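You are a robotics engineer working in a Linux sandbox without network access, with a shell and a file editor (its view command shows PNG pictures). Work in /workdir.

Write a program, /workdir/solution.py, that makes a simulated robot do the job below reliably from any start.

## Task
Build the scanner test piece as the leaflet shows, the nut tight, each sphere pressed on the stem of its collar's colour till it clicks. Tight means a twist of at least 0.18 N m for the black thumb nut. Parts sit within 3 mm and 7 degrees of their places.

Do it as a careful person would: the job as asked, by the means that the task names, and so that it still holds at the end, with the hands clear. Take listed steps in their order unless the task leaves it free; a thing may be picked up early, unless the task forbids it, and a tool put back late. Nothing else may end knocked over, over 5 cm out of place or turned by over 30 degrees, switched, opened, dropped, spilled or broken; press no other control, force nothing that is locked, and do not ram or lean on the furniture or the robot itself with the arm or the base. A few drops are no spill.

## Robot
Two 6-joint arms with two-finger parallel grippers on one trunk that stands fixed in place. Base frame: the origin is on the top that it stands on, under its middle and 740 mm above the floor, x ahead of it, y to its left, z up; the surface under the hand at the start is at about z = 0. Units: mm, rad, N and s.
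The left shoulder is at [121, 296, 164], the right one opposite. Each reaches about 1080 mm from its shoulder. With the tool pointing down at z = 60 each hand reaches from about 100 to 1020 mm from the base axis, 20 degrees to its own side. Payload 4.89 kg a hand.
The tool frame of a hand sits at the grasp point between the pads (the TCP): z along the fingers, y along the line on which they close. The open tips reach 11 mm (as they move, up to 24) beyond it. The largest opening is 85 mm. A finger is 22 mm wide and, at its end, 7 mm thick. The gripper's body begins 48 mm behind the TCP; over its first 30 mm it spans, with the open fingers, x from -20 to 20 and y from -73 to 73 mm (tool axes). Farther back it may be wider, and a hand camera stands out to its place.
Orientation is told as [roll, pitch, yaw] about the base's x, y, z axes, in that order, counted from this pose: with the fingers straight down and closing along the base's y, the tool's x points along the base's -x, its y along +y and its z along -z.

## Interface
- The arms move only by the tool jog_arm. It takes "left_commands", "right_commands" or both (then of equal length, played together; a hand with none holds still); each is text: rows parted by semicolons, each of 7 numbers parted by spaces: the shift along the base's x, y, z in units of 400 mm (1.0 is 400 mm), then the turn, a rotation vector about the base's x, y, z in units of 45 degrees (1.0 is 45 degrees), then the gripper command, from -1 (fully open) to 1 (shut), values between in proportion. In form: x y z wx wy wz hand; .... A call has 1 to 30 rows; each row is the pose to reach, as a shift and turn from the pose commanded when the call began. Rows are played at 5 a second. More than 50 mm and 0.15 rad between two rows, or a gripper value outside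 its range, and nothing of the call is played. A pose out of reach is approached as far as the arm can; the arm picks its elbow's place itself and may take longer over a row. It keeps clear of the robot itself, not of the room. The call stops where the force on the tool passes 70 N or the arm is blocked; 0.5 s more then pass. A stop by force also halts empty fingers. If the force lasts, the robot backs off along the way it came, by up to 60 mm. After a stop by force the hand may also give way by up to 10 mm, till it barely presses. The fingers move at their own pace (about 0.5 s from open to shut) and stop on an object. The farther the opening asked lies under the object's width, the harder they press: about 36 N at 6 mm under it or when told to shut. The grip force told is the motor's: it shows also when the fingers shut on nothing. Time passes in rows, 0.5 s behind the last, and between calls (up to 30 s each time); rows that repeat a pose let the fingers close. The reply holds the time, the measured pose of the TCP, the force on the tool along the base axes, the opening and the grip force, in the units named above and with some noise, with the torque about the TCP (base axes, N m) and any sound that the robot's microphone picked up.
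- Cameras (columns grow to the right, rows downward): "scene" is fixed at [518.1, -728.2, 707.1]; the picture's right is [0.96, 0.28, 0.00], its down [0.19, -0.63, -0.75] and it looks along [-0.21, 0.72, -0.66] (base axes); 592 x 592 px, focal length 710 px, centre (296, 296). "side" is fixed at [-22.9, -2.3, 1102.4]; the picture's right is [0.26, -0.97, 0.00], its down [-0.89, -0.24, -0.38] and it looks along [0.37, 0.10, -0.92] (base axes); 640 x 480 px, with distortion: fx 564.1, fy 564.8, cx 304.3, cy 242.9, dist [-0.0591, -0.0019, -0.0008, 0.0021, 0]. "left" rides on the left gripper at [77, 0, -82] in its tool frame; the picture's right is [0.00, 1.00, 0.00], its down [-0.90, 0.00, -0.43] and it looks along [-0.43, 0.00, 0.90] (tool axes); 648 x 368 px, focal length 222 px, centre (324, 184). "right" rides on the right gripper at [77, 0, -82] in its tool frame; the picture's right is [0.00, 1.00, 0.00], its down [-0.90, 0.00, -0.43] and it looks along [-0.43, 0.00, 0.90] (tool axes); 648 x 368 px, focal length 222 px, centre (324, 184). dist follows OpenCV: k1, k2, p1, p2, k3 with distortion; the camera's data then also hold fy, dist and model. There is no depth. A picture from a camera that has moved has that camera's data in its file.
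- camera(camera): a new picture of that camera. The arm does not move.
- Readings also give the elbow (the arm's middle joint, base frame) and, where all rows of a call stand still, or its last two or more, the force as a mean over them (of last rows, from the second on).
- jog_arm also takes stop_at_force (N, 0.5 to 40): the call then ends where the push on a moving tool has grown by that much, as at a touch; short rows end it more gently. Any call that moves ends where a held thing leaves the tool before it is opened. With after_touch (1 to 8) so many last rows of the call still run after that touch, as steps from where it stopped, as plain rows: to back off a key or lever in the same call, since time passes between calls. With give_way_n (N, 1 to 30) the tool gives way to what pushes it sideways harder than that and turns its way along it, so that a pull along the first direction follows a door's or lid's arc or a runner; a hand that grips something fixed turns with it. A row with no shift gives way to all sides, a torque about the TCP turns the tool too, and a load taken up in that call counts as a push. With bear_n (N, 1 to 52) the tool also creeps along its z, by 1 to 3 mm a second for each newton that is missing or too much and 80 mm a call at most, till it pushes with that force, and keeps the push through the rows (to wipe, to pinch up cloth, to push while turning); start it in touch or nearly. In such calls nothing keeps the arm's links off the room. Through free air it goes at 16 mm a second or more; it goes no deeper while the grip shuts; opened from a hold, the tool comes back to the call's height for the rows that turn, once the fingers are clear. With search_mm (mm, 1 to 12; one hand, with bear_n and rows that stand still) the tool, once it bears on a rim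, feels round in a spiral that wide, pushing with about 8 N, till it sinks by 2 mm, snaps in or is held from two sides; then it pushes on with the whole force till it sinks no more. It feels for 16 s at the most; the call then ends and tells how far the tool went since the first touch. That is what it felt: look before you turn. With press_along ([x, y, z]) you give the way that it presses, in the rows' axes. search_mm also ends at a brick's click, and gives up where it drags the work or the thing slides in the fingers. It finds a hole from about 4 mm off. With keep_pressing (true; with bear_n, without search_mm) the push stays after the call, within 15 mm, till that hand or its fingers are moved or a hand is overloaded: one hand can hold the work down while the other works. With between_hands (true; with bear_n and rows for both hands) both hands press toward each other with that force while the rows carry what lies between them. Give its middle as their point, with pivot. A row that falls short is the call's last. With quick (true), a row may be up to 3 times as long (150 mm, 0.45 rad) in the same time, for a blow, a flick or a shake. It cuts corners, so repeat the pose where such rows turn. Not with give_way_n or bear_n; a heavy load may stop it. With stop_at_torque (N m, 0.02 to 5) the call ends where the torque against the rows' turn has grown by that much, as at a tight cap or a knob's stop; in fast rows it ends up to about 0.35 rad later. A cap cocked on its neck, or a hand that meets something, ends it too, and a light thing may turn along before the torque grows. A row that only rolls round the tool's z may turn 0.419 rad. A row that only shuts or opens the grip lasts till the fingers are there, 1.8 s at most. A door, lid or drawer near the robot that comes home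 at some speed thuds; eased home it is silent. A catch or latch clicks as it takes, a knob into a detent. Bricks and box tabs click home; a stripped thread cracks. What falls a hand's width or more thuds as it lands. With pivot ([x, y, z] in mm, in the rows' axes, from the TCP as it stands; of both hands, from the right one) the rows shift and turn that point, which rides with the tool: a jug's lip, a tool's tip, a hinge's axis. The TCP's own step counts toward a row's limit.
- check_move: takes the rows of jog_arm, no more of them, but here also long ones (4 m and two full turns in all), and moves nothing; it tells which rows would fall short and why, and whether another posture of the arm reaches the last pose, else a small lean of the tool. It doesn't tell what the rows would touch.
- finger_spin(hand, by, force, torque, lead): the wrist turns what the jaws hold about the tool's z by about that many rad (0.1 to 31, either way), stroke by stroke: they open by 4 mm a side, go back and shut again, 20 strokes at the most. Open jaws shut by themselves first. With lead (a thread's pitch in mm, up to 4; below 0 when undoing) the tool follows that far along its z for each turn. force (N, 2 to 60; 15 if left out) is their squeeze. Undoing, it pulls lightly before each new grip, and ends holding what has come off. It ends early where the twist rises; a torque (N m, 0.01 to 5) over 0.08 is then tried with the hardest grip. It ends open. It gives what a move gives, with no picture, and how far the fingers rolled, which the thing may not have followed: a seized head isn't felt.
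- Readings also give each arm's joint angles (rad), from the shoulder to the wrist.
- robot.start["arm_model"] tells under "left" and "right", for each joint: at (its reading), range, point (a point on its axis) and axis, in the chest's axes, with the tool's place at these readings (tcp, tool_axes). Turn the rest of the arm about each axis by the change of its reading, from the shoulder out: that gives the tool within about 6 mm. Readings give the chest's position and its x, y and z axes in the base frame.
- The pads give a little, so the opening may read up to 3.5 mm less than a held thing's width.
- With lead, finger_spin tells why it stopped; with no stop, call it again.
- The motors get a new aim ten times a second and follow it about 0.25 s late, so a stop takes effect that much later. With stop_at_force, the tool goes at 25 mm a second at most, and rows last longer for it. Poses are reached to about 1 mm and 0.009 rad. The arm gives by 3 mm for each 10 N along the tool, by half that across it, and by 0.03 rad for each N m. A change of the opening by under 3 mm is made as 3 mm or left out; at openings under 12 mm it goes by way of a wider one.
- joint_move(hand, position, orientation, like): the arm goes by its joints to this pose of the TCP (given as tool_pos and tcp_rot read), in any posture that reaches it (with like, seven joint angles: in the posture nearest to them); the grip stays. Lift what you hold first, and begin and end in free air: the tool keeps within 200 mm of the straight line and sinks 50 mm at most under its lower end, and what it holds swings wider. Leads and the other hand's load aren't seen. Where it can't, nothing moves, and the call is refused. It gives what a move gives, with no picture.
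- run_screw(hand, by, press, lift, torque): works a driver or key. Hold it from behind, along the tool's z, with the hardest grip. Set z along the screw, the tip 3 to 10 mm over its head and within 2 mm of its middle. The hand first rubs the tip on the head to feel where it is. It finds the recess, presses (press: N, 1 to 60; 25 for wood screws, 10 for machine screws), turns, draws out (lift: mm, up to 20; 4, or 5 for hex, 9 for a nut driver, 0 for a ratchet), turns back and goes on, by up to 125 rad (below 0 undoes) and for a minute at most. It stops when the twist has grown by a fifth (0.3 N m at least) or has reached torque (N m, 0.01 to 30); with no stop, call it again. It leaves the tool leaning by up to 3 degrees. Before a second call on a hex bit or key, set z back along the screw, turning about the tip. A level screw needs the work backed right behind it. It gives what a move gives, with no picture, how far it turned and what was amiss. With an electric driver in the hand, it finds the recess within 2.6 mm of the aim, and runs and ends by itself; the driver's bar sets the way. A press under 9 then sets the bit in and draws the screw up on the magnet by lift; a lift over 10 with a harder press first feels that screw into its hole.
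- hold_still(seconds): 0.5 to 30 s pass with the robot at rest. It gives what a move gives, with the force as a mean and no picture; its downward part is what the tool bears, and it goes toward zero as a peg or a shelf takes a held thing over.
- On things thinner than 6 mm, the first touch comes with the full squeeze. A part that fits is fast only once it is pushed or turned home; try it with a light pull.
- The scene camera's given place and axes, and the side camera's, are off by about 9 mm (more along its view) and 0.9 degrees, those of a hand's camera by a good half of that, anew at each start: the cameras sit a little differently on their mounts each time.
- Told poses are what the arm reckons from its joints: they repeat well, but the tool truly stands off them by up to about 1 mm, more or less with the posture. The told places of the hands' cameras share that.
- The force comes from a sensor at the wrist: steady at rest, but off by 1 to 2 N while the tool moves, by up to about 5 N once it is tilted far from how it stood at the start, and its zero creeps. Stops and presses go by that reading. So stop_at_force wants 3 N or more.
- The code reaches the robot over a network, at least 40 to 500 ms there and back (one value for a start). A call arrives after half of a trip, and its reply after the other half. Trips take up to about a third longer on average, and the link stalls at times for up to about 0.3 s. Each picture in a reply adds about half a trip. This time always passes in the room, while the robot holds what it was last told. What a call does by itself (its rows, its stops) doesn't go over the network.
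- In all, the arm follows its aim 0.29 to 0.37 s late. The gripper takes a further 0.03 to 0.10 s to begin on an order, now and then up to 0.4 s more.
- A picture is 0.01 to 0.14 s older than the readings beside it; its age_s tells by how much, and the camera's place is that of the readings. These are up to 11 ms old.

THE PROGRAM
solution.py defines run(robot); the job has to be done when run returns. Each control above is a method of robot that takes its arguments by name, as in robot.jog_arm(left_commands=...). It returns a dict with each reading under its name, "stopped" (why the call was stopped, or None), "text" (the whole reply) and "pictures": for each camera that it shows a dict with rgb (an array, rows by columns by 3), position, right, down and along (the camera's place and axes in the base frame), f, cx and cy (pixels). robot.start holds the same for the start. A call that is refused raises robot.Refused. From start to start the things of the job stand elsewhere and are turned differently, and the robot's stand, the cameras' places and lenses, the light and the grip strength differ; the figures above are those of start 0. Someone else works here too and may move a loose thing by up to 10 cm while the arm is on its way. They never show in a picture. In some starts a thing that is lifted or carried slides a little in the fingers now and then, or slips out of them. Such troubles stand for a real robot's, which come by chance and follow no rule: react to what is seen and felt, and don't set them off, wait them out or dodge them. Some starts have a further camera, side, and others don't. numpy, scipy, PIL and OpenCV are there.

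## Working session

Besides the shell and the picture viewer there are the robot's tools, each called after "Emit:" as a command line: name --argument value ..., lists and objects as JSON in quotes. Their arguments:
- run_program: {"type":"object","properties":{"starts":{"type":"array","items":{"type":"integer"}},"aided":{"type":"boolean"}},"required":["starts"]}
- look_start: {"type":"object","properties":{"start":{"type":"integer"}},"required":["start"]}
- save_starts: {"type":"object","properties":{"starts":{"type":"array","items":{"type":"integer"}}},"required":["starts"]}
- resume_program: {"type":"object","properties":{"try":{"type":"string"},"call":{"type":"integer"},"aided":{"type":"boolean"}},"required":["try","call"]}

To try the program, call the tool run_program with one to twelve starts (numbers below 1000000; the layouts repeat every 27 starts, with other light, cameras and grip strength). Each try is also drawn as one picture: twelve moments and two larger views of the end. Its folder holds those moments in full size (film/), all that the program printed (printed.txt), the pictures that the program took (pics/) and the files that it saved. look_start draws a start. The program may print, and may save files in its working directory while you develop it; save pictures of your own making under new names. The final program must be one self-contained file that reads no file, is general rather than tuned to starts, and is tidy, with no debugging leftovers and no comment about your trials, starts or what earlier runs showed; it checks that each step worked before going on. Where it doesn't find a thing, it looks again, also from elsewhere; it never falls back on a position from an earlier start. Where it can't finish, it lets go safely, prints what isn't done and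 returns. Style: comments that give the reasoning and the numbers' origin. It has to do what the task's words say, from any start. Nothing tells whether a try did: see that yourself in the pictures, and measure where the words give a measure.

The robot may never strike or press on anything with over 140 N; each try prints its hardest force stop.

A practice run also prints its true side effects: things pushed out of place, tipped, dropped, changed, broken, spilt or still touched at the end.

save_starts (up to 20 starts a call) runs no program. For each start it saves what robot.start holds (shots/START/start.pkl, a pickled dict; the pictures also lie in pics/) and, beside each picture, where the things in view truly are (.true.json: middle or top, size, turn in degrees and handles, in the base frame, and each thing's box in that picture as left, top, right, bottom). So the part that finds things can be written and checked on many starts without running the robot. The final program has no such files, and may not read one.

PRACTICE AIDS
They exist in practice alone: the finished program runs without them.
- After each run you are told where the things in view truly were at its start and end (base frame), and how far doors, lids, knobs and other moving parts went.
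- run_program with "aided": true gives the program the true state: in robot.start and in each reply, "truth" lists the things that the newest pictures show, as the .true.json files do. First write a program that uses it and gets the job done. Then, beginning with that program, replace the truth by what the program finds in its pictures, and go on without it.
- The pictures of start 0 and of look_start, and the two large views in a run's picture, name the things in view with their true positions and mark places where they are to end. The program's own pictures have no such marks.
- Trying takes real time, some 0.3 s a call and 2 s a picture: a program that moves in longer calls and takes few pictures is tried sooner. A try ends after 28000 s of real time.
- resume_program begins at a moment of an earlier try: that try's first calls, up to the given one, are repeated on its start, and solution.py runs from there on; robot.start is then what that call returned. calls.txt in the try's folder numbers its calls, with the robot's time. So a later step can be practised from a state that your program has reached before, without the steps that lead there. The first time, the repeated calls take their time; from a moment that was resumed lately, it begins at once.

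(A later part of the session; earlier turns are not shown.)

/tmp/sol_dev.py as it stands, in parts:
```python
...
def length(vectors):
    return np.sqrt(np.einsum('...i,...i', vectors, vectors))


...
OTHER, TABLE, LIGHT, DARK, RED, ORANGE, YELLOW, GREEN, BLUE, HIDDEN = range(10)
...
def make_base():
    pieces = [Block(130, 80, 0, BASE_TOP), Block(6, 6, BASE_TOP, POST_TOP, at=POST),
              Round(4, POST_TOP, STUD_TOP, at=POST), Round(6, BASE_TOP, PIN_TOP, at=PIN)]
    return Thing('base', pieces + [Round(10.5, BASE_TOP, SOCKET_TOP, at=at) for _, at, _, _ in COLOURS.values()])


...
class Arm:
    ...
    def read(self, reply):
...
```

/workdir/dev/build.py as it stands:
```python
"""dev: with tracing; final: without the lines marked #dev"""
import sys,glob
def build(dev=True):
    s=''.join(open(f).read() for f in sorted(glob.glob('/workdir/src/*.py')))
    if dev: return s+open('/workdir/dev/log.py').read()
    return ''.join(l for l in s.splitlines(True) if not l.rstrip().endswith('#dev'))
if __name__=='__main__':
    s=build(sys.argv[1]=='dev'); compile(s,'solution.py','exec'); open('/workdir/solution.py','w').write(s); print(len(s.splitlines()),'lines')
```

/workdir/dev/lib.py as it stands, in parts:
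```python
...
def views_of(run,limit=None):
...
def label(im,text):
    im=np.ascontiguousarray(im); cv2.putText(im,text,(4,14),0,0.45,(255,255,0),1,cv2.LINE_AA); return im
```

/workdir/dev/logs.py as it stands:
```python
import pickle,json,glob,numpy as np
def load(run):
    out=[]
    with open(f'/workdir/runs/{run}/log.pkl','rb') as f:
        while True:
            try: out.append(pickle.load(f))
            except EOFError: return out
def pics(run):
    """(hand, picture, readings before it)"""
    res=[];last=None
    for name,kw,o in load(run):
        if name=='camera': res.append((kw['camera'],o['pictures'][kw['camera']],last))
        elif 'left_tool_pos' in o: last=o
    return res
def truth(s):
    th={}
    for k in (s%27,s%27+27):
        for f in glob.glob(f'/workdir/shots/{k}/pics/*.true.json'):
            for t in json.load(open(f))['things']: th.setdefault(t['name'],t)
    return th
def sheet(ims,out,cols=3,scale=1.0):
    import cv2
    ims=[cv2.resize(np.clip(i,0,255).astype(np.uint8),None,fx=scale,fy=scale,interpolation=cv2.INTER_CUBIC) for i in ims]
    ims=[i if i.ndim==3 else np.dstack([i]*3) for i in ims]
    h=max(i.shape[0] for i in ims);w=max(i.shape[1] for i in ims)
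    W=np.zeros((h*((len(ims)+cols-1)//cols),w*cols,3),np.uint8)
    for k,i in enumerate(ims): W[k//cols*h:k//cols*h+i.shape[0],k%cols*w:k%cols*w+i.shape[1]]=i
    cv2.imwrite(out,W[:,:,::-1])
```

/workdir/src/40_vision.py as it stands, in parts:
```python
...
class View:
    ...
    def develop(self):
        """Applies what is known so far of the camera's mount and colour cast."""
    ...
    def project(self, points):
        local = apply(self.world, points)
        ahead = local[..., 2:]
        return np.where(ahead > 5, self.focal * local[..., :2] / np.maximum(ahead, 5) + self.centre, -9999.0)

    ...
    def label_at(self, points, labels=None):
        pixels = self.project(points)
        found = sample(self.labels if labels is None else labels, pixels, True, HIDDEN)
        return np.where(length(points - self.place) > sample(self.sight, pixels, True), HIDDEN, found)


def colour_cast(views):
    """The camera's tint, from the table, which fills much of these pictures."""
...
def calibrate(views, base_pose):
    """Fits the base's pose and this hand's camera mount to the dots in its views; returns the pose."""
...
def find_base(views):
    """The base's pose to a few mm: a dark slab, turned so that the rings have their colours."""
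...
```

Emit:
run_program --starts '[121,122,123,124,125,126,127,128,129,130,131,132]'

```text
start 121: the program ran to its end; ended at 821 s after 329 calls; force stops 0; side effects: none; picture: runs/028_start121/film.png
truly, at the start (base frame, mm): test piece base middle [311.0, -20.0, 35.0], turned -3.0 degrees; red stem middle [420.0, 235.0, 35.0], turned 78.0 degrees; yellow stem middle [398.0, 364.0, 44.0], turned -89.0 degrees; green stem middle [401.0, 202.0, 53.0], turned -89.0 degrees; blue stem middle [399.0, 310.0, 62.0], turned -89.0 degrees; large step plate middle [379.0, -271.0, 13.0], turned 171.0 degrees; medium step plate middle [256.0, -373.0, 12.0], turned 23.0 degrees; small step plate middle [248.0, -214.0, 13.0], turned 150.0 degrees; gauge cone middle [173.0, -249.0, 28.0], turned 42.0 degrees; red collar sphere middle [66.0, 287.0, 12.0], turned -55.0 degrees; yellow collar sphere middle [252.0, 213.0, 22.0], turned -108.0 degrees; green collar sphere middle [355.0, 313.0, 24.0], turned -28.0 degrees; blue collar sphere middle [293.0, 419.0, 24.0], turned 123.0 degrees; black thumb nut middle [324.0, -185.0, 17.0], turned -168.0 degrees; test piece leaflet middle [568.0, 24.0, 133.0], turned -88.0 degrees; sphere parts board middle [314.0, 282.0, 12.0], turned -89.0 degrees
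truly, at the end (base frame, mm): test piece base middle [310.0, -20.0, 35.0], turned -3.0 degrees; red stem middle [412.0, -80.0, 50.0], turned 45.0 degrees; yellow stem middle [203.0, -70.0, 59.0], turned -167.0 degrees; green stem middle [418.0, 30.0, 68.0], turned -107.0 degrees; blue stem middle [208.0, 39.0, 77.0], turned -138.0 degrees; large step plate middle [275.0, -18.0, 28.0], turned 177.0 degrees; medium step plate middle [275.0, -19.0, 38.0], turned 87.0 degrees; small step plate middle [275.0, -19.0, 48.0], turned 177.0 degrees; gauge cone middle [358.0, -23.0, 45.0], turned -37.0 degrees; red collar sphere middle [412.0, -80.0, 86.0], turned 92.0 degrees; yellow collar sphere middle [203.0, -70.0, 107.0], turned 81.0 degrees; green collar sphere middle [418.0, 30.0, 127.0], turned 99.0 degrees; blue collar sphere middle [208.0, 39.0, 148.0], turned 105.0 degrees; black thumb nut middle [275.0, -19.0, 61.0], turned -158.0 degrees; sphere parts board middle [314.0, 282.0, 12.0], turned -89.0 degrees; gauge parts board middle [312.0, -255.0, 4.0], turned -89.0 degrees
The test piece is built.

start 122: the program ran to its end; ended at 870 s after 326 calls; force stops 0; side effects: none; picture: runs/028_start122/film.png
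truly, at the start (base frame, mm): test piece base middle [365.0, -84.0, 35.0], turned 90.0 degrees; red stem middle [368.0, 200.0, 35.0], turned 174.0 degrees; yellow stem middle [402.0, 279.0, 44.0], turned -89.0 degrees; green stem middle [405.0, 117.0, 53.0], turned -89.0 degrees; blue stem middle [403.0, 225.0, 62.0], turned -89.0 degrees; large step plate middle [379.0, -489.0, 12.0], turned 21.0 degrees; medium step plate middle [211.0, -329.0, 13.0], turned -129.0 degrees; small step plate middle [319.0, -289.0, 13.0], turned 45.0 degrees; gauge cone middle [422.0, -394.0, 30.0], turned 17.0 degrees; red collar sphere middle [210.0, 144.0, 20.0], turned -132.0 degrees; yellow collar sphere middle [274.0, 171.0, 22.0], turned 85.0 degrees; green collar sphere middle [268.0, 215.0, 24.0], turned -160.0 degrees; blue collar sphere middle [220.0, 308.0, 32.0], turned 140.0 degrees; black thumb nut middle [315.0, -420.0, 17.0], turned -119.0 degrees; test piece leaflet middle [569.0, -119.0, 133.0], turned -91.0 degrees; sphere parts board middle [318.0, 197.0, 12.0], turned -89.0 degrees
truly, at the end (base frame, mm): test piece base middle [364.0, -85.0, 35.0], turned 89.0 degrees; red stem middle [421.0, 19.0, 50.0], turned 158.0 degrees; yellow stem middle [417.0, -191.0, 59.0], turned -135.0 degrees; green stem middle [311.0, 22.0, 68.0], turned -105.0 degrees; blue stem middle [307.0, -189.0, 77.0], turned -135.0 degrees; large step plate middle [364.0, -119.0, 28.0], turned 89.0 degrees; medium step plate middle [364.0, -120.0, 38.0], turned -91.0 degrees; small step plate middle [363.0, -120.0, 48.0], turned 89.0 degrees; gauge cone middle [365.0, -36.0, 45.0], turned 76.0 degrees; red collar sphere middle [421.0, 19.0, 86.0], turned 91.0 degrees; yellow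 collar sphere middle [417.0, -191.0, 107.0], turned 74.0 degrees; green collar sphere middle [311.0, 22.0, 127.0], turned 168.0 degrees; blue collar sphere middle [307.0, -189.0, 148.0], turned 169.0 degrees; black thumb nut middle [363.0, -120.0, 61.0], turned -77.0 degrees; gauge parts board middle [309.0, -364.0, 4.0], turned -95.0 degrees; sphere parts board middle [318.0, 197.0, 12.0], turned -89.0 degrees
The test piece is built.

start 123: the program ran to its end; ended at 3443 s after 838 calls; force stops 0; side effects: none; picture: runs/028_start123/film.png
truly, at the start (base frame, mm): test piece base middle [349.0, -80.0, 35.0], turned -94.0 degrees; red stem middle [462.0, 110.0, 35.0], turned -177.0 degrees; yellow stem middle [451.0, 290.0, 44.0], turned -97.0 degrees; green stem middle [430.0, 130.0, 53.0], turned -97.0 degrees; blue stem middle [444.0, 237.0, 62.0], turned -97.0 degrees; large step plate middle [468.0, -421.0, 13.0], turned -66.0 degrees; medium step plate middle [424.0, -278.0, 13.0], turned 51.0 degrees; small step plate middle [236.0, -327.0, 13.0], turned 49.0 degrees; gauge cone middle [361.0, -497.0, 27.0], turned -138.0 degrees; red collar sphere middle [396.0, 174.0, 20.0], turned 166.0 degrees; yellow collar sphere middle [428.0, 314.0, 22.0], turned 127.0 degrees; green collar sphere middle [366.0, 241.0, 25.0], turned 82.0 degrees; blue collar sphere middle [302.0, 206.0, 32.0], turned -63.0 degrees; black thumb nut middle [308.0, -263.0, 17.0], turned 53.0 degrees; test piece leaflet middle [626.0, -120.0, 133.0], turned -90.0 degrees; sphere parts board middle [356.0, 221.0, 12.0], turned -97.0 degrees
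truly, at the end (base frame, mm): test piece base middle [349.0, -80.0, 35.0], turned -94.0 degrees; red stem middle [462.0, 110.0, 35.0], turned -177.0 degrees; yellow stem middle [451.0, 290.0, 44.0], turned -97.0 degrees; green stem middle [430.0, 130.0, 53.0], turned -97.0 degrees; blue stem middle [444.0, 237.0, 62.0], turned -97.0 degrees; large step plate middle [351.0, -45.0, 28.0], turned -4.0 degrees; medium step plate middle [352.0, -45.0, 38.0], turned 85.0 degrees; small step plate middle [352.0, -45.0, 48.0], turned -4.0 degrees; gauge cone middle [361.0, -497.0, 27.0], turned -138.0 degrees; red collar sphere middle [396.0, 174.0, 20.0], turned 166.0 degrees; yellow collar sphere middle [428.0, 314.0, 22.0], turned 127.0 degrees; green collar sphere middle [366.0, 241.0, 25.0], turned 82.0 degrees; blue collar sphere middle [302.0, 206.0, 32.0], turned -63.0 degrees; black thumb nut middle [326.0, -136.0, 32.0], turned 12.0 degrees; gauge parts board middle [364.0, -370.0, 4.0], turned -90.0 degrees; sphere parts board middle [356.0, 221.0, 12.0], turned -97.0 degrees
Once more: the right arm was held up: stopped in row 5 (right hand): the held thing left the tool; the commanded pose is now the measured one.
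The thumb nut slipped out of the fingers.
Once more: the thumb nut was not found.
Once more: the thumb nut was not found.
Once more: the thumb nut was not found.
Once more: the thumb nut was not found.
Once more: the thumb nut was not found.
Once more: the thumb nut was not found.
Once more: the thumb nut was not found.
Once more: the thumb nut was not found.
Once more: the thumb nut was not found.
Once more: the thumb nut was not found.
Once more: the thumb nut was not found.
Once more: the thumb nut was not found.
Once more: the thumb nut was not found.
Once more: the thumb nut was not found.
Stopped: the thumb nut could not be fitted. Not done: thumb nut, cone, red stem, yellow stem, green stem, blue stem, red sphere, yellow sphere, green sphere, blue sphere.

start 124: the program ran to its end; ended at 772 s after 347 calls; force stops 0; side effects: none; picture: runs/028_start124/film.png
truly, at the start (base frame, mm): test piece base middle [234.0, -27.0, 35.0], turned -3.0 degrees; red stem middle [430.0, 234.0, 35.0], turned -155.0 degrees; yellow stem middle [399.0, 371.0, 44.0], turned -90.0 degrees; green stem middle [399.0, 209.0, 53.0], turned -90.0 degrees; blue stem middle [399.0, 317.0, 62.0], turned -90.0 degrees; large step plate middle [251.0, -234.0, 13.0], turned 156.0 degrees; medium step plate middle [193.0, -380.0, 11.0], turned -18.0 degrees; small step plate middle [354.0, -304.0, 13.0], turned 139.0 degrees; gauge cone middle [450.0, -375.0, 27.0], turned 18.0 degrees; red collar sphere middle [523.0, 434.0, 12.0], turned -72.0 degrees; yellow collar sphere middle [292.0, 193.0, 22.0], turned 171.0 degrees; green collar sphere middle [352.0, 242.0, 24.0], turned -144.0 degrees; blue collar sphere middle [227.0, 387.0, 32.0], turned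 6.0 degrees; black thumb nut middle [218.0, -154.0, 17.0], turned 126.0 degrees; test piece leaflet middle [571.0, 31.0, 133.0], turned -92.0 degrees; gauge parts board middle [313.0, -264.0, 4.0], turned -92.0 degrees
truly, at the end (base frame, mm): test piece base middle [233.0, -28.0, 35.0], turned -3.0 degrees; red stem middle [335.0, -88.0, 50.0], turned 178.0 degrees; yellow stem middle [126.0, -78.0, 59.0], turned -167.0 degrees; green stem middle [341.0, 22.0, 68.0], turned -123.0 degrees; blue stem middle [131.0, 32.0, 77.0], turned -152.0 degrees; large step plate middle [198.0, -26.0, 28.0], turned 178.0 degrees; medium step plate middle [198.0, -26.0, 38.0], turned 88.0 degrees; small step plate middle [198.0, -26.0, 48.0], turned 178.0 degrees; gauge cone middle [281.0, -30.0, 45.0], turned 75.0 degrees; red collar sphere middle [335.0, -88.0, 86.0], turned -148.0 degrees; yellow collar sphere middle [126.0, -78.0, 107.0], turned 41.0 degrees; green collar sphere middle [341.0, 22.0, 127.0], turned 64.0 degrees; blue collar sphere middle [131.0, 32.0, 148.0], turned -176.0 degrees; black thumb nut middle [198.0, -26.0, 61.0], turned 111.0 degrees; sphere parts board middle [314.0, 290.0, 12.0], turned -90.0 degrees; gauge parts board middle [313.0, -264.0, 4.0], turned -92.0 degrees
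The test piece is built.

start 125: the program ran to its end; ended at 788 s after 359 calls; force stops 0; side effects: none; picture: runs/028_start125/film.png
truly, at the start (base frame, mm): test piece base middle [329.0, -35.0, 35.0], turned 18.0 degrees; red stem middle [377.0, 346.0, 35.0], turned 32.0 degrees; yellow stem middle [449.0, 321.0, 44.0], turned -90.0 degrees; green stem middle [449.0, 159.0, 53.0], turned -90.0 degrees; blue stem middle [449.0, 267.0, 62.0], turned -90.0 degrees; large step plate middle [437.0, -360.0, 13.0], turned 82.0 degrees; medium step plate middle [373.0, -257.0, 13.0], turned -101.0 degrees; small step plate middle [240.0, -217.0, 10.0], turned -117.0 degrees; gauge cone middle [267.0, -366.0, 30.0], turned 30.0 degrees; red collar sphere middle [237.0, 286.0, 20.0], turned -90.0 degrees; yellow collar sphere middle [314.0, 269.0, 22.0], turned 131.0 degrees; green collar sphere middle [257.0, 171.0, 24.0], turned 19.0 degrees; blue collar sphere middle [331.0, 135.0, 32.0], turned -178.0 degrees; black thumb nut middle [429.0, -445.0, 17.0], turned -109.0 degrees; test piece leaflet middle [627.0, -58.0, 133.0], turned -89.0 degrees; sphere parts board middle [364.0, 240.0, 12.0], turned -90.0 degrees
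truly, at the end (base frame, mm): test piece base middle [328.0, -36.0, 35.0], turned 18.0 degrees; red stem middle [445.0, -55.0, 50.0], turned -15.0 degrees; yellow stem middle [245.0, -121.0, 59.0], turned -147.0 degrees; green stem middle [411.0, 49.0, 68.0], turned -102.0 degrees; blue stem middle [211.0, -17.0, 77.0], turned -155.0 degrees; large step plate middle [295.0, -47.0, 28.0], turned 108.0 degrees; medium step plate middle [295.0, -47.0, 38.0], turned -72.0 degrees; small step plate middle [295.0, -47.0, 48.0], turned -72.0 degrees; gauge cone middle [373.0, -21.0, 45.0], turned -12.0 degrees; red collar sphere middle [445.0, -55.0, 86.0], turned -132.0 degrees; yellow collar sphere middle [245.0, -121.0, 107.0], turned 50.0 degrees; green collar sphere middle [411.0, 49.0, 127.0], turned 155.0 degrees; blue collar sphere middle [211.0, -17.0, 148.0], turned 140.0 degrees; black thumb nut middle [295.0, -47.0, 61.0], turned -87.0 degrees; gauge parts board middle [362.0, -346.0, 4.0], turned -90.0 degrees; sphere parts board middle [364.0, 240.0, 12.0], turned -90.0 degrees
Once more: the fingers missed the large step plate.
Once more: the right arm was held up: stopped in row 5 (right hand): the held thing left the tool; the commanded pose is now the measured one.
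The large step plate slipped out of the fingers.
The test piece is built.

start 126: the program ran to its end; ended at 717 s after 310 calls; force stops 0; side effects: none; picture: runs/028_start126/film.png
truly, at the start (base frame, mm): test piece base middle [295.0, 21.0, 35.0], turned -159.0 degrees; red stem middle [415.0, 257.0, 35.0], turned -175.0 degrees; yellow stem middle [383.0, 377.0, 44.0], turned -89.0 degrees; green stem middle [387.0, 215.0, 53.0], turned -89.0 degrees; blue stem middle [385.0, 323.0, 62.0], turned -89.0 degrees; large step plate middle [403.0, -344.0, 13.0], turned -78.0 degrees; medium step plate middle [292.0, -190.0, 13.0], turned -115.0 degrees; small step plate middle [204.0, -382.0, 13.0], turned 18.0 degrees; gauge cone middle [301.0, -351.0, 30.0], turned -40.0 degrees; red collar sphere middle [196.0, 251.0, 21.0], turned 169.0 degrees; yellow collar sphere middle [216.0, 388.0, 22.0], turned 71.0 degrees; green collar sphere middle [270.0, 256.0, 24.0], turned 59.0 degrees; blue collar sphere middle [177.0, 314.0, 32.0], turned -147.0 degrees; black thumb nut middle [231.0, -327.0, 17.0], turned 15.0 degrees; test piece leaflet middle [577.0, 20.0, 133.0], turned -92.0 degrees; sphere parts board middle [300.0, 294.0, 12.0], turned -89.0 degrees
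truly, at the end (base frame, mm): test piece base middle [295.0, 21.0, 35.0], turned -159.0 degrees; red stem middle [177.0, 34.0, 50.0], turned 129.0 degrees; yellow stem middle [372.0, 110.0, 59.0], turned -128.0 degrees; green stem middle [217.0, -68.0, 68.0], turned -128.0 degrees; blue stem middle [412.0, 7.0, 77.0], turned -127.0 degrees; large step plate middle [328.0, 33.0, 28.0], turned -69.0 degrees; medium step plate middle [328.0, 34.0, 38.0], turned -69.0 degrees; small step plate middle [328.0, 33.0, 48.0], turned -69.0 degrees; gauge cone middle [250.0, 3.0, 45.0], turned 26.0 degrees; red collar sphere middle [177.0, 34.0, 86.0], turned 67.0 degrees; yellow collar sphere middle [372.0, 110.0, 107.0], turned 106.0 degrees; green collar sphere middle [217.0, -68.0, 127.0], turned 97.0 degrees; blue collar sphere middle [412.0, 7.0, 148.0], turned 130.0 degrees; black thumb nut middle [327.0, 33.0, 61.0], turned 119.0 degrees; sphere parts board middle [300.0, 294.0, 12.0], turned -89.0 degrees; gauge parts board middle [319.0, -269.0, 4.0], turned -92.0 degrees
The test piece is built.

start 127: the program ran to its end; ended at 784 s after 331 calls; force stops 0; side effects: none; picture: runs/028_start127/film.png
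truly, at the start (base frame, mm): test piece base middle [305.0, -35.0, 35.0], turned 19.0 degrees; red stem middle [388.0, 199.0, 35.0], turned -10.0 degrees; yellow stem middle [412.0, 315.0, 44.0], turned -85.0 degrees; green stem middle [425.0, 153.0, 53.0], turned -85.0 degrees; blue stem middle [416.0, 261.0, 62.0], turned -85.0 degrees; large step plate middle [260.0, -278.0, 13.0], turned -61.0 degrees; medium step plate middle [486.0, -447.0, 11.0], turned 1.0 degrees; small step plate middle [238.0, -390.0, 13.0], turned 34.0 degrees; gauge cone middle [452.0, -293.0, 30.0], turned -63.0 degrees; red collar sphere middle [267.0, 321.0, 20.0], turned 87.0 degrees; yellow collar sphere middle [289.0, 274.0, 22.0], turned 123.0 degrees; green collar sphere middle [335.0, 330.0, 24.0], turned -100.0 degrees; blue collar sphere middle [335.0, 205.0, 32.0], turned -140.0 degrees; black thumb nut middle [343.0, -258.0, 17.0], turned 136.0 degrees; test piece leaflet middle [621.0, -91.0, 133.0], turned -92.0 degrees; sphere parts board middle [333.0, 227.0, 12.0], turned -85.0 degrees
truly, at the end (base frame, mm): test piece base middle [304.0, -36.0, 35.0], turned 19.0 degrees; red stem middle [422.0, -53.0, 50.0], turned -37.0 degrees; yellow stem middle [224.0, -123.0, 59.0], turned -156.0 degrees; green stem middle [386.0, 51.0, 68.0], turned -95.0 degrees; blue stem middle [187.0, -19.0, 77.0], turned -126.0 degrees; large step plate middle [272.0, -47.0, 28.0], turned 19.0 degrees; medium step plate middle [272.0, -47.0, 38.0], turned 109.0 degrees; small step plate middle [271.0, -47.0, 48.0], turned -70.0 degrees; gauge cone middle [350.0, -20.0, 45.0], turned -28.0 degrees; red collar sphere middle [422.0, -53.0, 86.0], turned 77.0 degrees; yellow collar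 sphere middle [224.0, -123.0, 107.0], turned 45.0 degrees; green collar sphere middle [386.0, 51.0, 127.0], turned -164.0 degrees; blue collar sphere middle [187.0, -19.0, 148.0], turned -122.0 degrees; black thumb nut middle [271.0, -47.0, 61.0], turned 157.0 degrees; gauge parts board middle [368.0, -329.0, 4.0], turned -89.0 degrees; sphere parts board middle [333.0, 227.0, 12.0], turned -85.0 degrees
Once more: the left arm was held up: stopped in row 21 (left hand): the held thing left the tool; the commanded pose is now the measured one.
The green sphere slipped out of the fingers.
The test piece is built.

start 128: the program ran to its end; ended at 779 s after 353 calls; force stops 0; side effects: none; picture: runs/028_start128/film.png
truly, at the start (base frame, mm): test piece base middle [284.0, -94.0, 35.0], turned 149.0 degrees; red stem middle [304.0, 81.0, 35.0], turned -134.0 degrees; yellow stem middle [396.0, 269.0, 44.0], turned -87.0 degrees; green stem middle [404.0, 108.0, 53.0], turned -87.0 degrees; blue stem middle [399.0, 215.0, 62.0], turned -87.0 degrees; large step plate middle [225.0, -313.0, 13.0], turned 161.0 degrees; medium step plate middle [317.0, -309.0, 13.0], turned -18.0 degrees; small step plate middle [384.0, -275.0, 13.0], turned 176.0 degrees; gauge cone middle [368.0, -460.0, 30.0], turned -135.0 degrees; red collar sphere middle [434.0, 174.0, 20.0], turned -29.0 degrees; yellow collar sphere middle [366.0, 149.0, 22.0], turned 165.0 degrees; green collar sphere middle [225.0, 103.0, 24.0], turned 139.0 degrees; blue collar sphere middle [216.0, 285.0, 32.0], turned -41.0 degrees; black thumb nut middle [452.0, -335.0, 12.0], turned 106.0 degrees; test piece leaflet middle [564.0, -90.0, 133.0], turned -90.0 degrees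; sphere parts board middle [315.0, 184.0, 12.0], turned -87.0 degrees
truly, at the end (base frame, mm): test piece base middle [283.0, -95.0, 35.0], turned 149.0 degrees; red stem middle [223.0, 6.0, 50.0], turned -151.0 degrees; yellow stem middle [402.0, -103.0, 59.0], turned -134.0 degrees; green stem middle [165.0, -87.0, 68.0], turned -118.0 degrees; blue stem middle [344.0, -197.0, 77.0], turned -134.0 degrees; large step plate middle [313.0, -113.0, 28.0], turned -122.0 degrees; medium step plate middle [313.0, -113.0, 38.0], turned 59.0 degrees; small step plate middle [313.0, -114.0, 48.0], turned -122.0 degrees; gauge cone middle [242.0, -70.0, 45.0], turned -62.0 degrees; red collar sphere middle [223.0, 6.0, 86.0], turned 129.0 degrees; yellow collar sphere middle [402.0, -103.0, 107.0], turned 55.0 degrees; green collar sphere middle [165.0, -87.0, 127.0], turned 65.0 degrees; blue collar sphere middle [344.0, -197.0, 148.0], turned -12.0 degrees; black thumb nut middle [313.0, -114.0, 61.0], turned -177.0 degrees; gauge parts board middle [314.0, -370.0, 4.0], turned -90.0 degrees; sphere parts board middle [315.0, 184.0, 12.0], turned -87.0 degrees
Once more: the fingers missed the large step plate.
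The test piece is built.

start 129: the program ran to its end; ended at 918 s after 359 calls; force stops 0; side effects: none; picture: runs/028_start129/film.png
truly, at the start (base frame, mm): test piece base middle [289.0, -19.0, 35.0], turned -176.0 degrees; red stem middle [330.0, 343.0, 35.0], turned -85.0 degrees; yellow stem middle [404.0, 319.0, 44.0], turned -89.0 degrees; green stem middle [406.0, 157.0, 53.0], turned -89.0 degrees; blue stem middle [405.0, 265.0, 62.0], turned -89.0 degrees; large step plate middle [341.0, -250.0, 13.0], turned 47.0 degrees; medium step plate middle [297.0, -375.0, 13.0], turned 142.0 degrees; small step plate middle [426.0, -236.0, 13.0], turned 87.0 degrees; gauge cone middle [216.0, -409.0, 30.0], turned -60.0 degrees; red collar sphere middle [334.0, 423.0, 12.0], turned 35.0 degrees; yellow collar sphere middle [303.0, 238.0, 22.0], turned -120.0 degrees; green collar sphere middle [496.0, 283.0, 16.0], turned -156.0 degrees; blue collar sphere middle [207.0, 144.0, 32.0], turned -59.0 degrees; black thumb nut middle [172.0, -304.0, 13.0], turned 56.0 degrees; test piece leaflet middle [580.0, -48.0, 133.0], turned -92.0 degrees; gauge parts board middle [309.0, -328.0, 4.0], turned -88.0 degrees
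truly, at the end (base frame, mm): test piece base middle [289.0, -19.0, 35.0], turned -176.0 degrees; red stem middle [181.0, 29.0, 50.0], turned 78.0 degrees; yellow stem middle [390.0, 42.0, 59.0], turned -130.0 degrees; green stem middle [188.0, -81.0, 68.0], turned -113.0 degrees; blue stem middle [397.0, -67.0, 77.0], turned -130.0 degrees; large step plate middle [324.0, -17.0, 28.0], turned 94.0 degrees; medium step plate middle [324.0, -17.0, 38.0], turned -176.0 degrees; small step plate middle [324.0, -17.0, 48.0], turned 94.0 degrees; gauge cone middle [241.0, -22.0, 45.0], turned -131.0 degrees; red collar sphere middle [181.0, 29.0, 86.0], turned 95.0 degrees; yellow collar sphere middle [390.0, 42.0, 107.0], turned 95.0 degrees; green collar sphere middle [188.0, -81.0, 127.0], turned 53.0 degrees; blue collar sphere middle [397.0, -67.0, 148.0], turned -25.0 degrees; black thumb nut middle [324.0, -17.0, 61.0], turned -64.0 degrees; gauge parts board middle [309.0, -328.0, 4.0], turned -88.0 degrees; sphere parts board middle [320.0, 236.0, 12.0], turned -89.0 degrees
Once more: the right arm was held up: stopped in row 8 (right hand): the held thing left the tool; the commanded pose is now the measured one.
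The medium step plate slipped out of the fingers.
Once more: the red stem cannot be set in as it is held.
The test piece is built.

start 130: the program ran to its end; ended at 754 s after 340 calls; force stops 0; side effects: none; picture: runs/028_start130/film.png
truly, at the start (base frame, mm): test piece base middle [243.0, 1.0, 35.0], turned -11.0 degrees; red stem middle [313.0, 419.0, 35.0], turned 37.0 degrees; yellow stem middle [378.0, 389.0, 44.0], turned -91.0 degrees; green stem middle [376.0, 227.0, 53.0], turned -91.0 degrees; blue stem middle [377.0, 335.0, 62.0], turned -91.0 degrees; large step plate middle [345.0, -177.0, 13.0], turned 147.0 degrees; medium step plate middle [208.0, -369.0, 13.0], turned 76.0 degrees; small step plate middle [410.0, -393.0, 10.0], turned -43.0 degrees; gauge cone middle [430.0, -326.0, 30.0], turned -109.0 degrees; red collar sphere middle [216.0, 398.0, 20.0], turned 83.0 degrees; yellow collar sphere middle [409.0, 502.0, 14.0], turned -100.0 degrees; green collar sphere middle [260.0, 248.0, 24.0], turned -4.0 degrees; blue collar sphere middle [239.0, 309.0, 32.0], turned -81.0 degrees; black thumb nut middle [174.0, -289.0, 12.0], turned 168.0 degrees; test piece leaflet middle [569.0, 26.0, 133.0], turned -89.0 degrees; sphere parts board middle [292.0, 309.0, 12.0], turned -91.0 degrees
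truly, at the end (base frame, mm): test piece base middle [243.0, 0.0, 35.0], turned -11.0 degrees; red stem middle [336.0, -73.0, 50.0], turned -39.0 degrees; yellow stem middle [130.0, -35.0, 59.0], turned -161.0 degrees; green stem middle [356.0, 35.0, 68.0], turned -117.0 degrees; blue stem middle [150.0, 73.0, 77.0], turned -146.0 degrees; large step plate middle [209.0, 7.0, 28.0], turned 169.0 degrees; medium step plate middle [209.0, 7.0, 38.0], turned -101.0 degrees; small step plate middle [208.0, 6.0, 48.0], turned -11.0 degrees; gauge cone middle [290.0, -9.0, 45.0], turned -69.0 degrees; red collar sphere middle [336.0, -73.0, 86.0], turned 72.0 degrees; yellow collar sphere middle [130.0, -35.0, 107.0], turned -136.0 degrees; green collar sphere middle [356.0, 35.0, 127.0], turned 69.0 degrees; blue collar sphere middle [150.0, 73.0, 148.0], turned -77.0 degrees; black thumb nut middle [208.0, 7.0, 61.0], turned 38.0 degrees; sphere parts board middle [292.0, 309.0, 12.0], turned -91.0 degrees; gauge parts board middle [313.0, -272.0, 4.0], turned -86.0 degrees
The test piece is built.

start 131: the program ran to its end; ended at 898 s after 345 calls; force stops 0; side effects: none; picture: runs/028_start131/film.png
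truly, at the start (base frame, mm): test piece base middle [302.0, -5.0, 35.0], turned 178.0 degrees; red stem middle [236.0, 213.0, 35.0], turned -143.0 degrees; yellow stem middle [449.0, 371.0, 44.0], turned -90.0 degrees; green stem middle [449.0, 209.0, 53.0], turned -90.0 degrees; blue stem middle [449.0, 317.0, 62.0], turned -90.0 degrees; large step plate middle [419.0, -375.0, 13.0], turned -106.0 degrees; medium step plate middle [303.0, -164.0, 13.0], turned -139.0 degrees; small step plate middle [498.0, -265.0, 12.0], turned -159.0 degrees; gauge cone middle [254.0, -376.0, 30.0], turned 31.0 degrees; red collar sphere middle [375.0, 200.0, 20.0], turned 166.0 degrees; yellow collar sphere middle [357.0, 482.0, 14.0], turned -88.0 degrees; green collar sphere middle [253.0, 364.0, 24.0], turned -98.0 degrees; blue collar sphere middle [269.0, 268.0, 32.0], turned -53.0 degrees; black thumb nut middle [337.0, -312.0, 17.0], turned -101.0 degrees; test piece leaflet middle [608.0, 62.0, 133.0], turned -90.0 degrees; sphere parts board middle [364.0, 290.0, 12.0], turned -90.0 degrees
truly, at the end (base frame, mm): test piece base middle [302.0, -6.0, 35.0], turned 178.0 degrees; red stem middle [199.0, 53.0, 50.0], turned -175.0 degrees; yellow stem middle [408.0, 45.0, 59.0], turned -137.0 degrees; green stem middle [195.0, -57.0, 68.0], turned -137.0 degrees; blue stem middle [404.0, -65.0, 77.0], turned -137.0 degrees; large step plate middle [336.0, -7.0, 28.0], turned -2.0 degrees; medium step plate middle [337.0, -7.0, 38.0], turned -92.0 degrees; small step plate middle [337.0, -7.0, 48.0], turned -92.0 degrees; gauge cone middle [253.0, -3.0, 45.0], turned -1.0 degrees; red collar sphere middle [199.0, 53.0, 86.0], turned 8.0 degrees; yellow collar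 sphere middle [408.0, 45.0, 107.0], turned -91.0 degrees; green collar sphere middle [195.0, -57.0, 127.0], turned 41.0 degrees; blue collar sphere middle [404.0, -65.0, 148.0], turned -10.0 degrees; black thumb nut middle [336.0, -7.0, 61.0], turned -86.0 degrees; sphere parts board middle [364.0, 290.0, 12.0], turned -90.0 degrees; gauge parts board middle [364.0, -270.0, 4.0], turned -90.0 degrees
Once more: the left arm was held up: stopped in row 6 (left hand): the held thing left the tool; the commanded pose is now the measured one.
The red sphere slipped out of the fingers.
Once more: the red sphere had to be pushed into the open.
The test piece is built.

start 132: the program ran to its end; ended at 739 s after 317 calls; force stops 0; side effects: none; picture: runs/028_start132/film.png
truly, at the start (base frame, mm): test piece base middle [305.0, -98.0, 35.0], turned 24.0 degrees; red stem middle [344.0, 207.0, 35.0], turned -48.0 degrees; yellow stem middle [435.0, 276.0, 44.0], turned -91.0 degrees; green stem middle [433.0, 114.0, 53.0], turned -91.0 degrees; blue stem middle [434.0, 222.0, 62.0], turned -91.0 degrees; large step plate middle [324.0, -376.0, 13.0], turned -27.0 degrees; medium step plate middle [235.0, -329.0, 13.0], turned -178.0 degrees; small step plate middle [441.0, -490.0, 12.0], turned -15.0 degrees; gauge cone middle [217.0, -416.0, 27.0], turned -62.0 degrees; red collar sphere middle [367.0, 122.0, 20.0], turned 57.0 degrees; yellow collar sphere middle [499.0, -21.0, 14.0], turned -5.0 degrees; green collar sphere middle [260.0, 109.0, 24.0], turned -10.0 degrees; blue collar sphere middle [251.0, 437.0, 18.0], turned -145.0 degrees; black thumb nut middle [437.0, -320.0, 17.0], turned 150.0 degrees; test piece leaflet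 middle [616.0, -29.0, 133.0], turned -89.0 degrees; sphere parts board middle [349.0, 195.0, 12.0], turned -91.0 degrees
truly, at the end (base frame, mm): test piece base middle [304.0, -99.0, 35.0], turned 24.0 degrees; red stem middle [423.0, -105.0, 50.0], turned -84.0 degrees; yellow stem middle [232.0, -192.0, 59.0], turned -111.0 degrees; green stem middle [378.0, -5.0, 68.0], turned -111.0 degrees; blue stem middle [186.0, -92.0, 77.0], turned -141.0 degrees; large step plate middle [273.0, -113.0, 28.0], turned 24.0 degrees; medium step plate middle [273.0, -113.0, 38.0], turned -66.0 degrees; small step plate middle [273.0, -113.0, 48.0], turned 24.0 degrees; gauge cone middle [348.0, -79.0, 45.0], turned -127.0 degrees; red collar sphere middle [423.0, -105.0, 86.0], turned 54.0 degrees; yellow collar sphere middle [232.0, -192.0, 107.0], turned -14.0 degrees; green collar sphere middle [378.0, -5.0, 127.0], turned 135.0 degrees; blue collar sphere middle [186.0, -92.0, 148.0], turned 175.0 degrees; black thumb nut middle [273.0, -113.0, 61.0], turned 162.0 degrees; gauge parts board middle [361.0, -373.0, 4.0], turned -89.0 degrees; sphere parts board middle [349.0, 195.0, 12.0], turned -91.0 degrees
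The test piece is built.
```

```bash
cd /workdir; grep -n -E "thumb nut|TROUBLE" runs/028_start123/trace.txt | cut -c1-170 | head -24; cat > dev/t32.py <<'E'
from lib import *
import pickle
run='028_start123'
arms,V=views_of(run,75)
tr=open(f'/workdir/runs/{run}/trace.txt').read()
L=load(run); calls=[k for k,l in enumerate(L) if l[0]=='camera'][:75]
for a in arms.values(): a.cast=colour_cast([v for v in V[:16] if v.arm is a])
for v in V: v.develop()
base=make_base(); b=find_base(V[:16])
for a in arms.values(): base.pose=calibrate([v for v in V[:19] if v.arm is a],b)
for v in V: v.develop()
t=np.array([326,-136,32.]); ims=[]
for c,v in zip(calls,V):
    u,w=v.project(t)
    if c>108 and 0<u<648 and 0<w<368 and v.label_at(t)!=HIDDEN:
        im=np.pad(v.rgb,((60,60),(60,60),(0,0)))[int(w)+10:int(w)+110,int(u)+10:int(u)+110]
        im=(255*(im/255.)**0.6).astype(np.uint8)
        ims.append(label(cv2.resize(im,None,fx=3,fy=3,interpolation=cv2.INTER_CUBIC),f'{c} {length(v.place-t):.0f}'))
ims=ims[:15]
while len(ims)%5: ims.append(ims[0]*0)
cv2.imwrite('/workdir/v/a.png',np.vstack([np.hstack(ims[i:i+5]) for i in range(0,len(ims),5)])[...,::-1])
E
cd dev; python3 t32.py
```

```text
14:43 72s recognise thumb nut [0.55] [ 307.8 -262.8   15.7] tilt 5.2
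57:112 214s inspect thumb nut 0.55 [ 308.  -262.9   16.5] tilt 2.6 [ 0.15 -0.13  0.83]
59:112 214s hold thumb nut right True 1.74 pitch -0 across 0.0 depth 10.0 open 42 lean 3
60:114 218s pregrasp thumb nut 0.53 [-0.29 -0.3  -0.96] 1.09
61:116 220s shows thumb nut 0.48 [-0.22  0.13 -0.25]
64:119 226s TROUBLE the right arm was held up: stopped in row 5 (right hand): the held thing left the tool; the commanded pose is now the measured one
65:121 228s recognise thumb nut [0.14 0.14 0.07 0.  ] False
66:123 232s recognise thumb nut [0.1  0.1  0.09 0.06 0.11 0.06 0.12 0.04] False
67:125 237s recognise thumb nut [0.07 0.09 0.11 0.14 0.08 0.08 0.   0.09] False
68:127 244s recognise thumb nut [0.   0.13 0.09 0.13 0.11 0.07 0.   0.09] False
69:129 251s recognise thumb nut [0.   0.13 0.09 0.13 0.11 0.07 0.   0.09] False
70:131 257s recognise thumb nut [0.   0.14 0.09 0.11 0.07 0.   0.09 0.03] False
71:133 265s recognise thumb nut [0.   0.09 0.1  0.08 0.06 0.02 0.07 0.  ] False
72:136 276s recognise thumb nut [0.   0.18 0.09 0.1  0.08 0.1  0.06 0.07] False
73:139 286s recognise thumb nut [0.   0.13 0.09 0.08 0.06 0.06 0.11 0.06] False
74:142 299s recognise thumb nut [0.13 0.14 0.13 0.09 0.09 0.01 0.06 0.06] False
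75:145 311s recognise thumb nut [0.13 0.14 0.13 0.09 0.09 0.02 0.01 0.06] False
76:148 322s recognise thumb nut [0.13 0.14 0.13 0.09 0.15 0.09 0.02 0.01] False
77:151 334s recognise thumb nut [0.13 0.   0.14 0.13 0.15 0.09 0.01 0.07] False
78:154 344s recognise thumb nut [0.13 0.   0.14 0.24 0.11 0.03 0.07 0.09] [273.6 192.4  12.4] tilt 36.0
79:159 359s inspect thumb nut 0.13 [274.8 190.8  12.8] tilt 37.0 [ 1.19 -1.57  0.35]
81:159 359s recognise thumb nut [0.13 0.   0.13 0.13 0.07 0.16 0.09 0.14] False
82:162 371s recognise thumb nut [0.13 0.13 0.13 0.07 0.16 0.09 0.14 0.06] False
83:165 384s recognise thumb nut [0.15 0.19 0.09 0.16 0.07 0.09 0.06 0.  ] False
```

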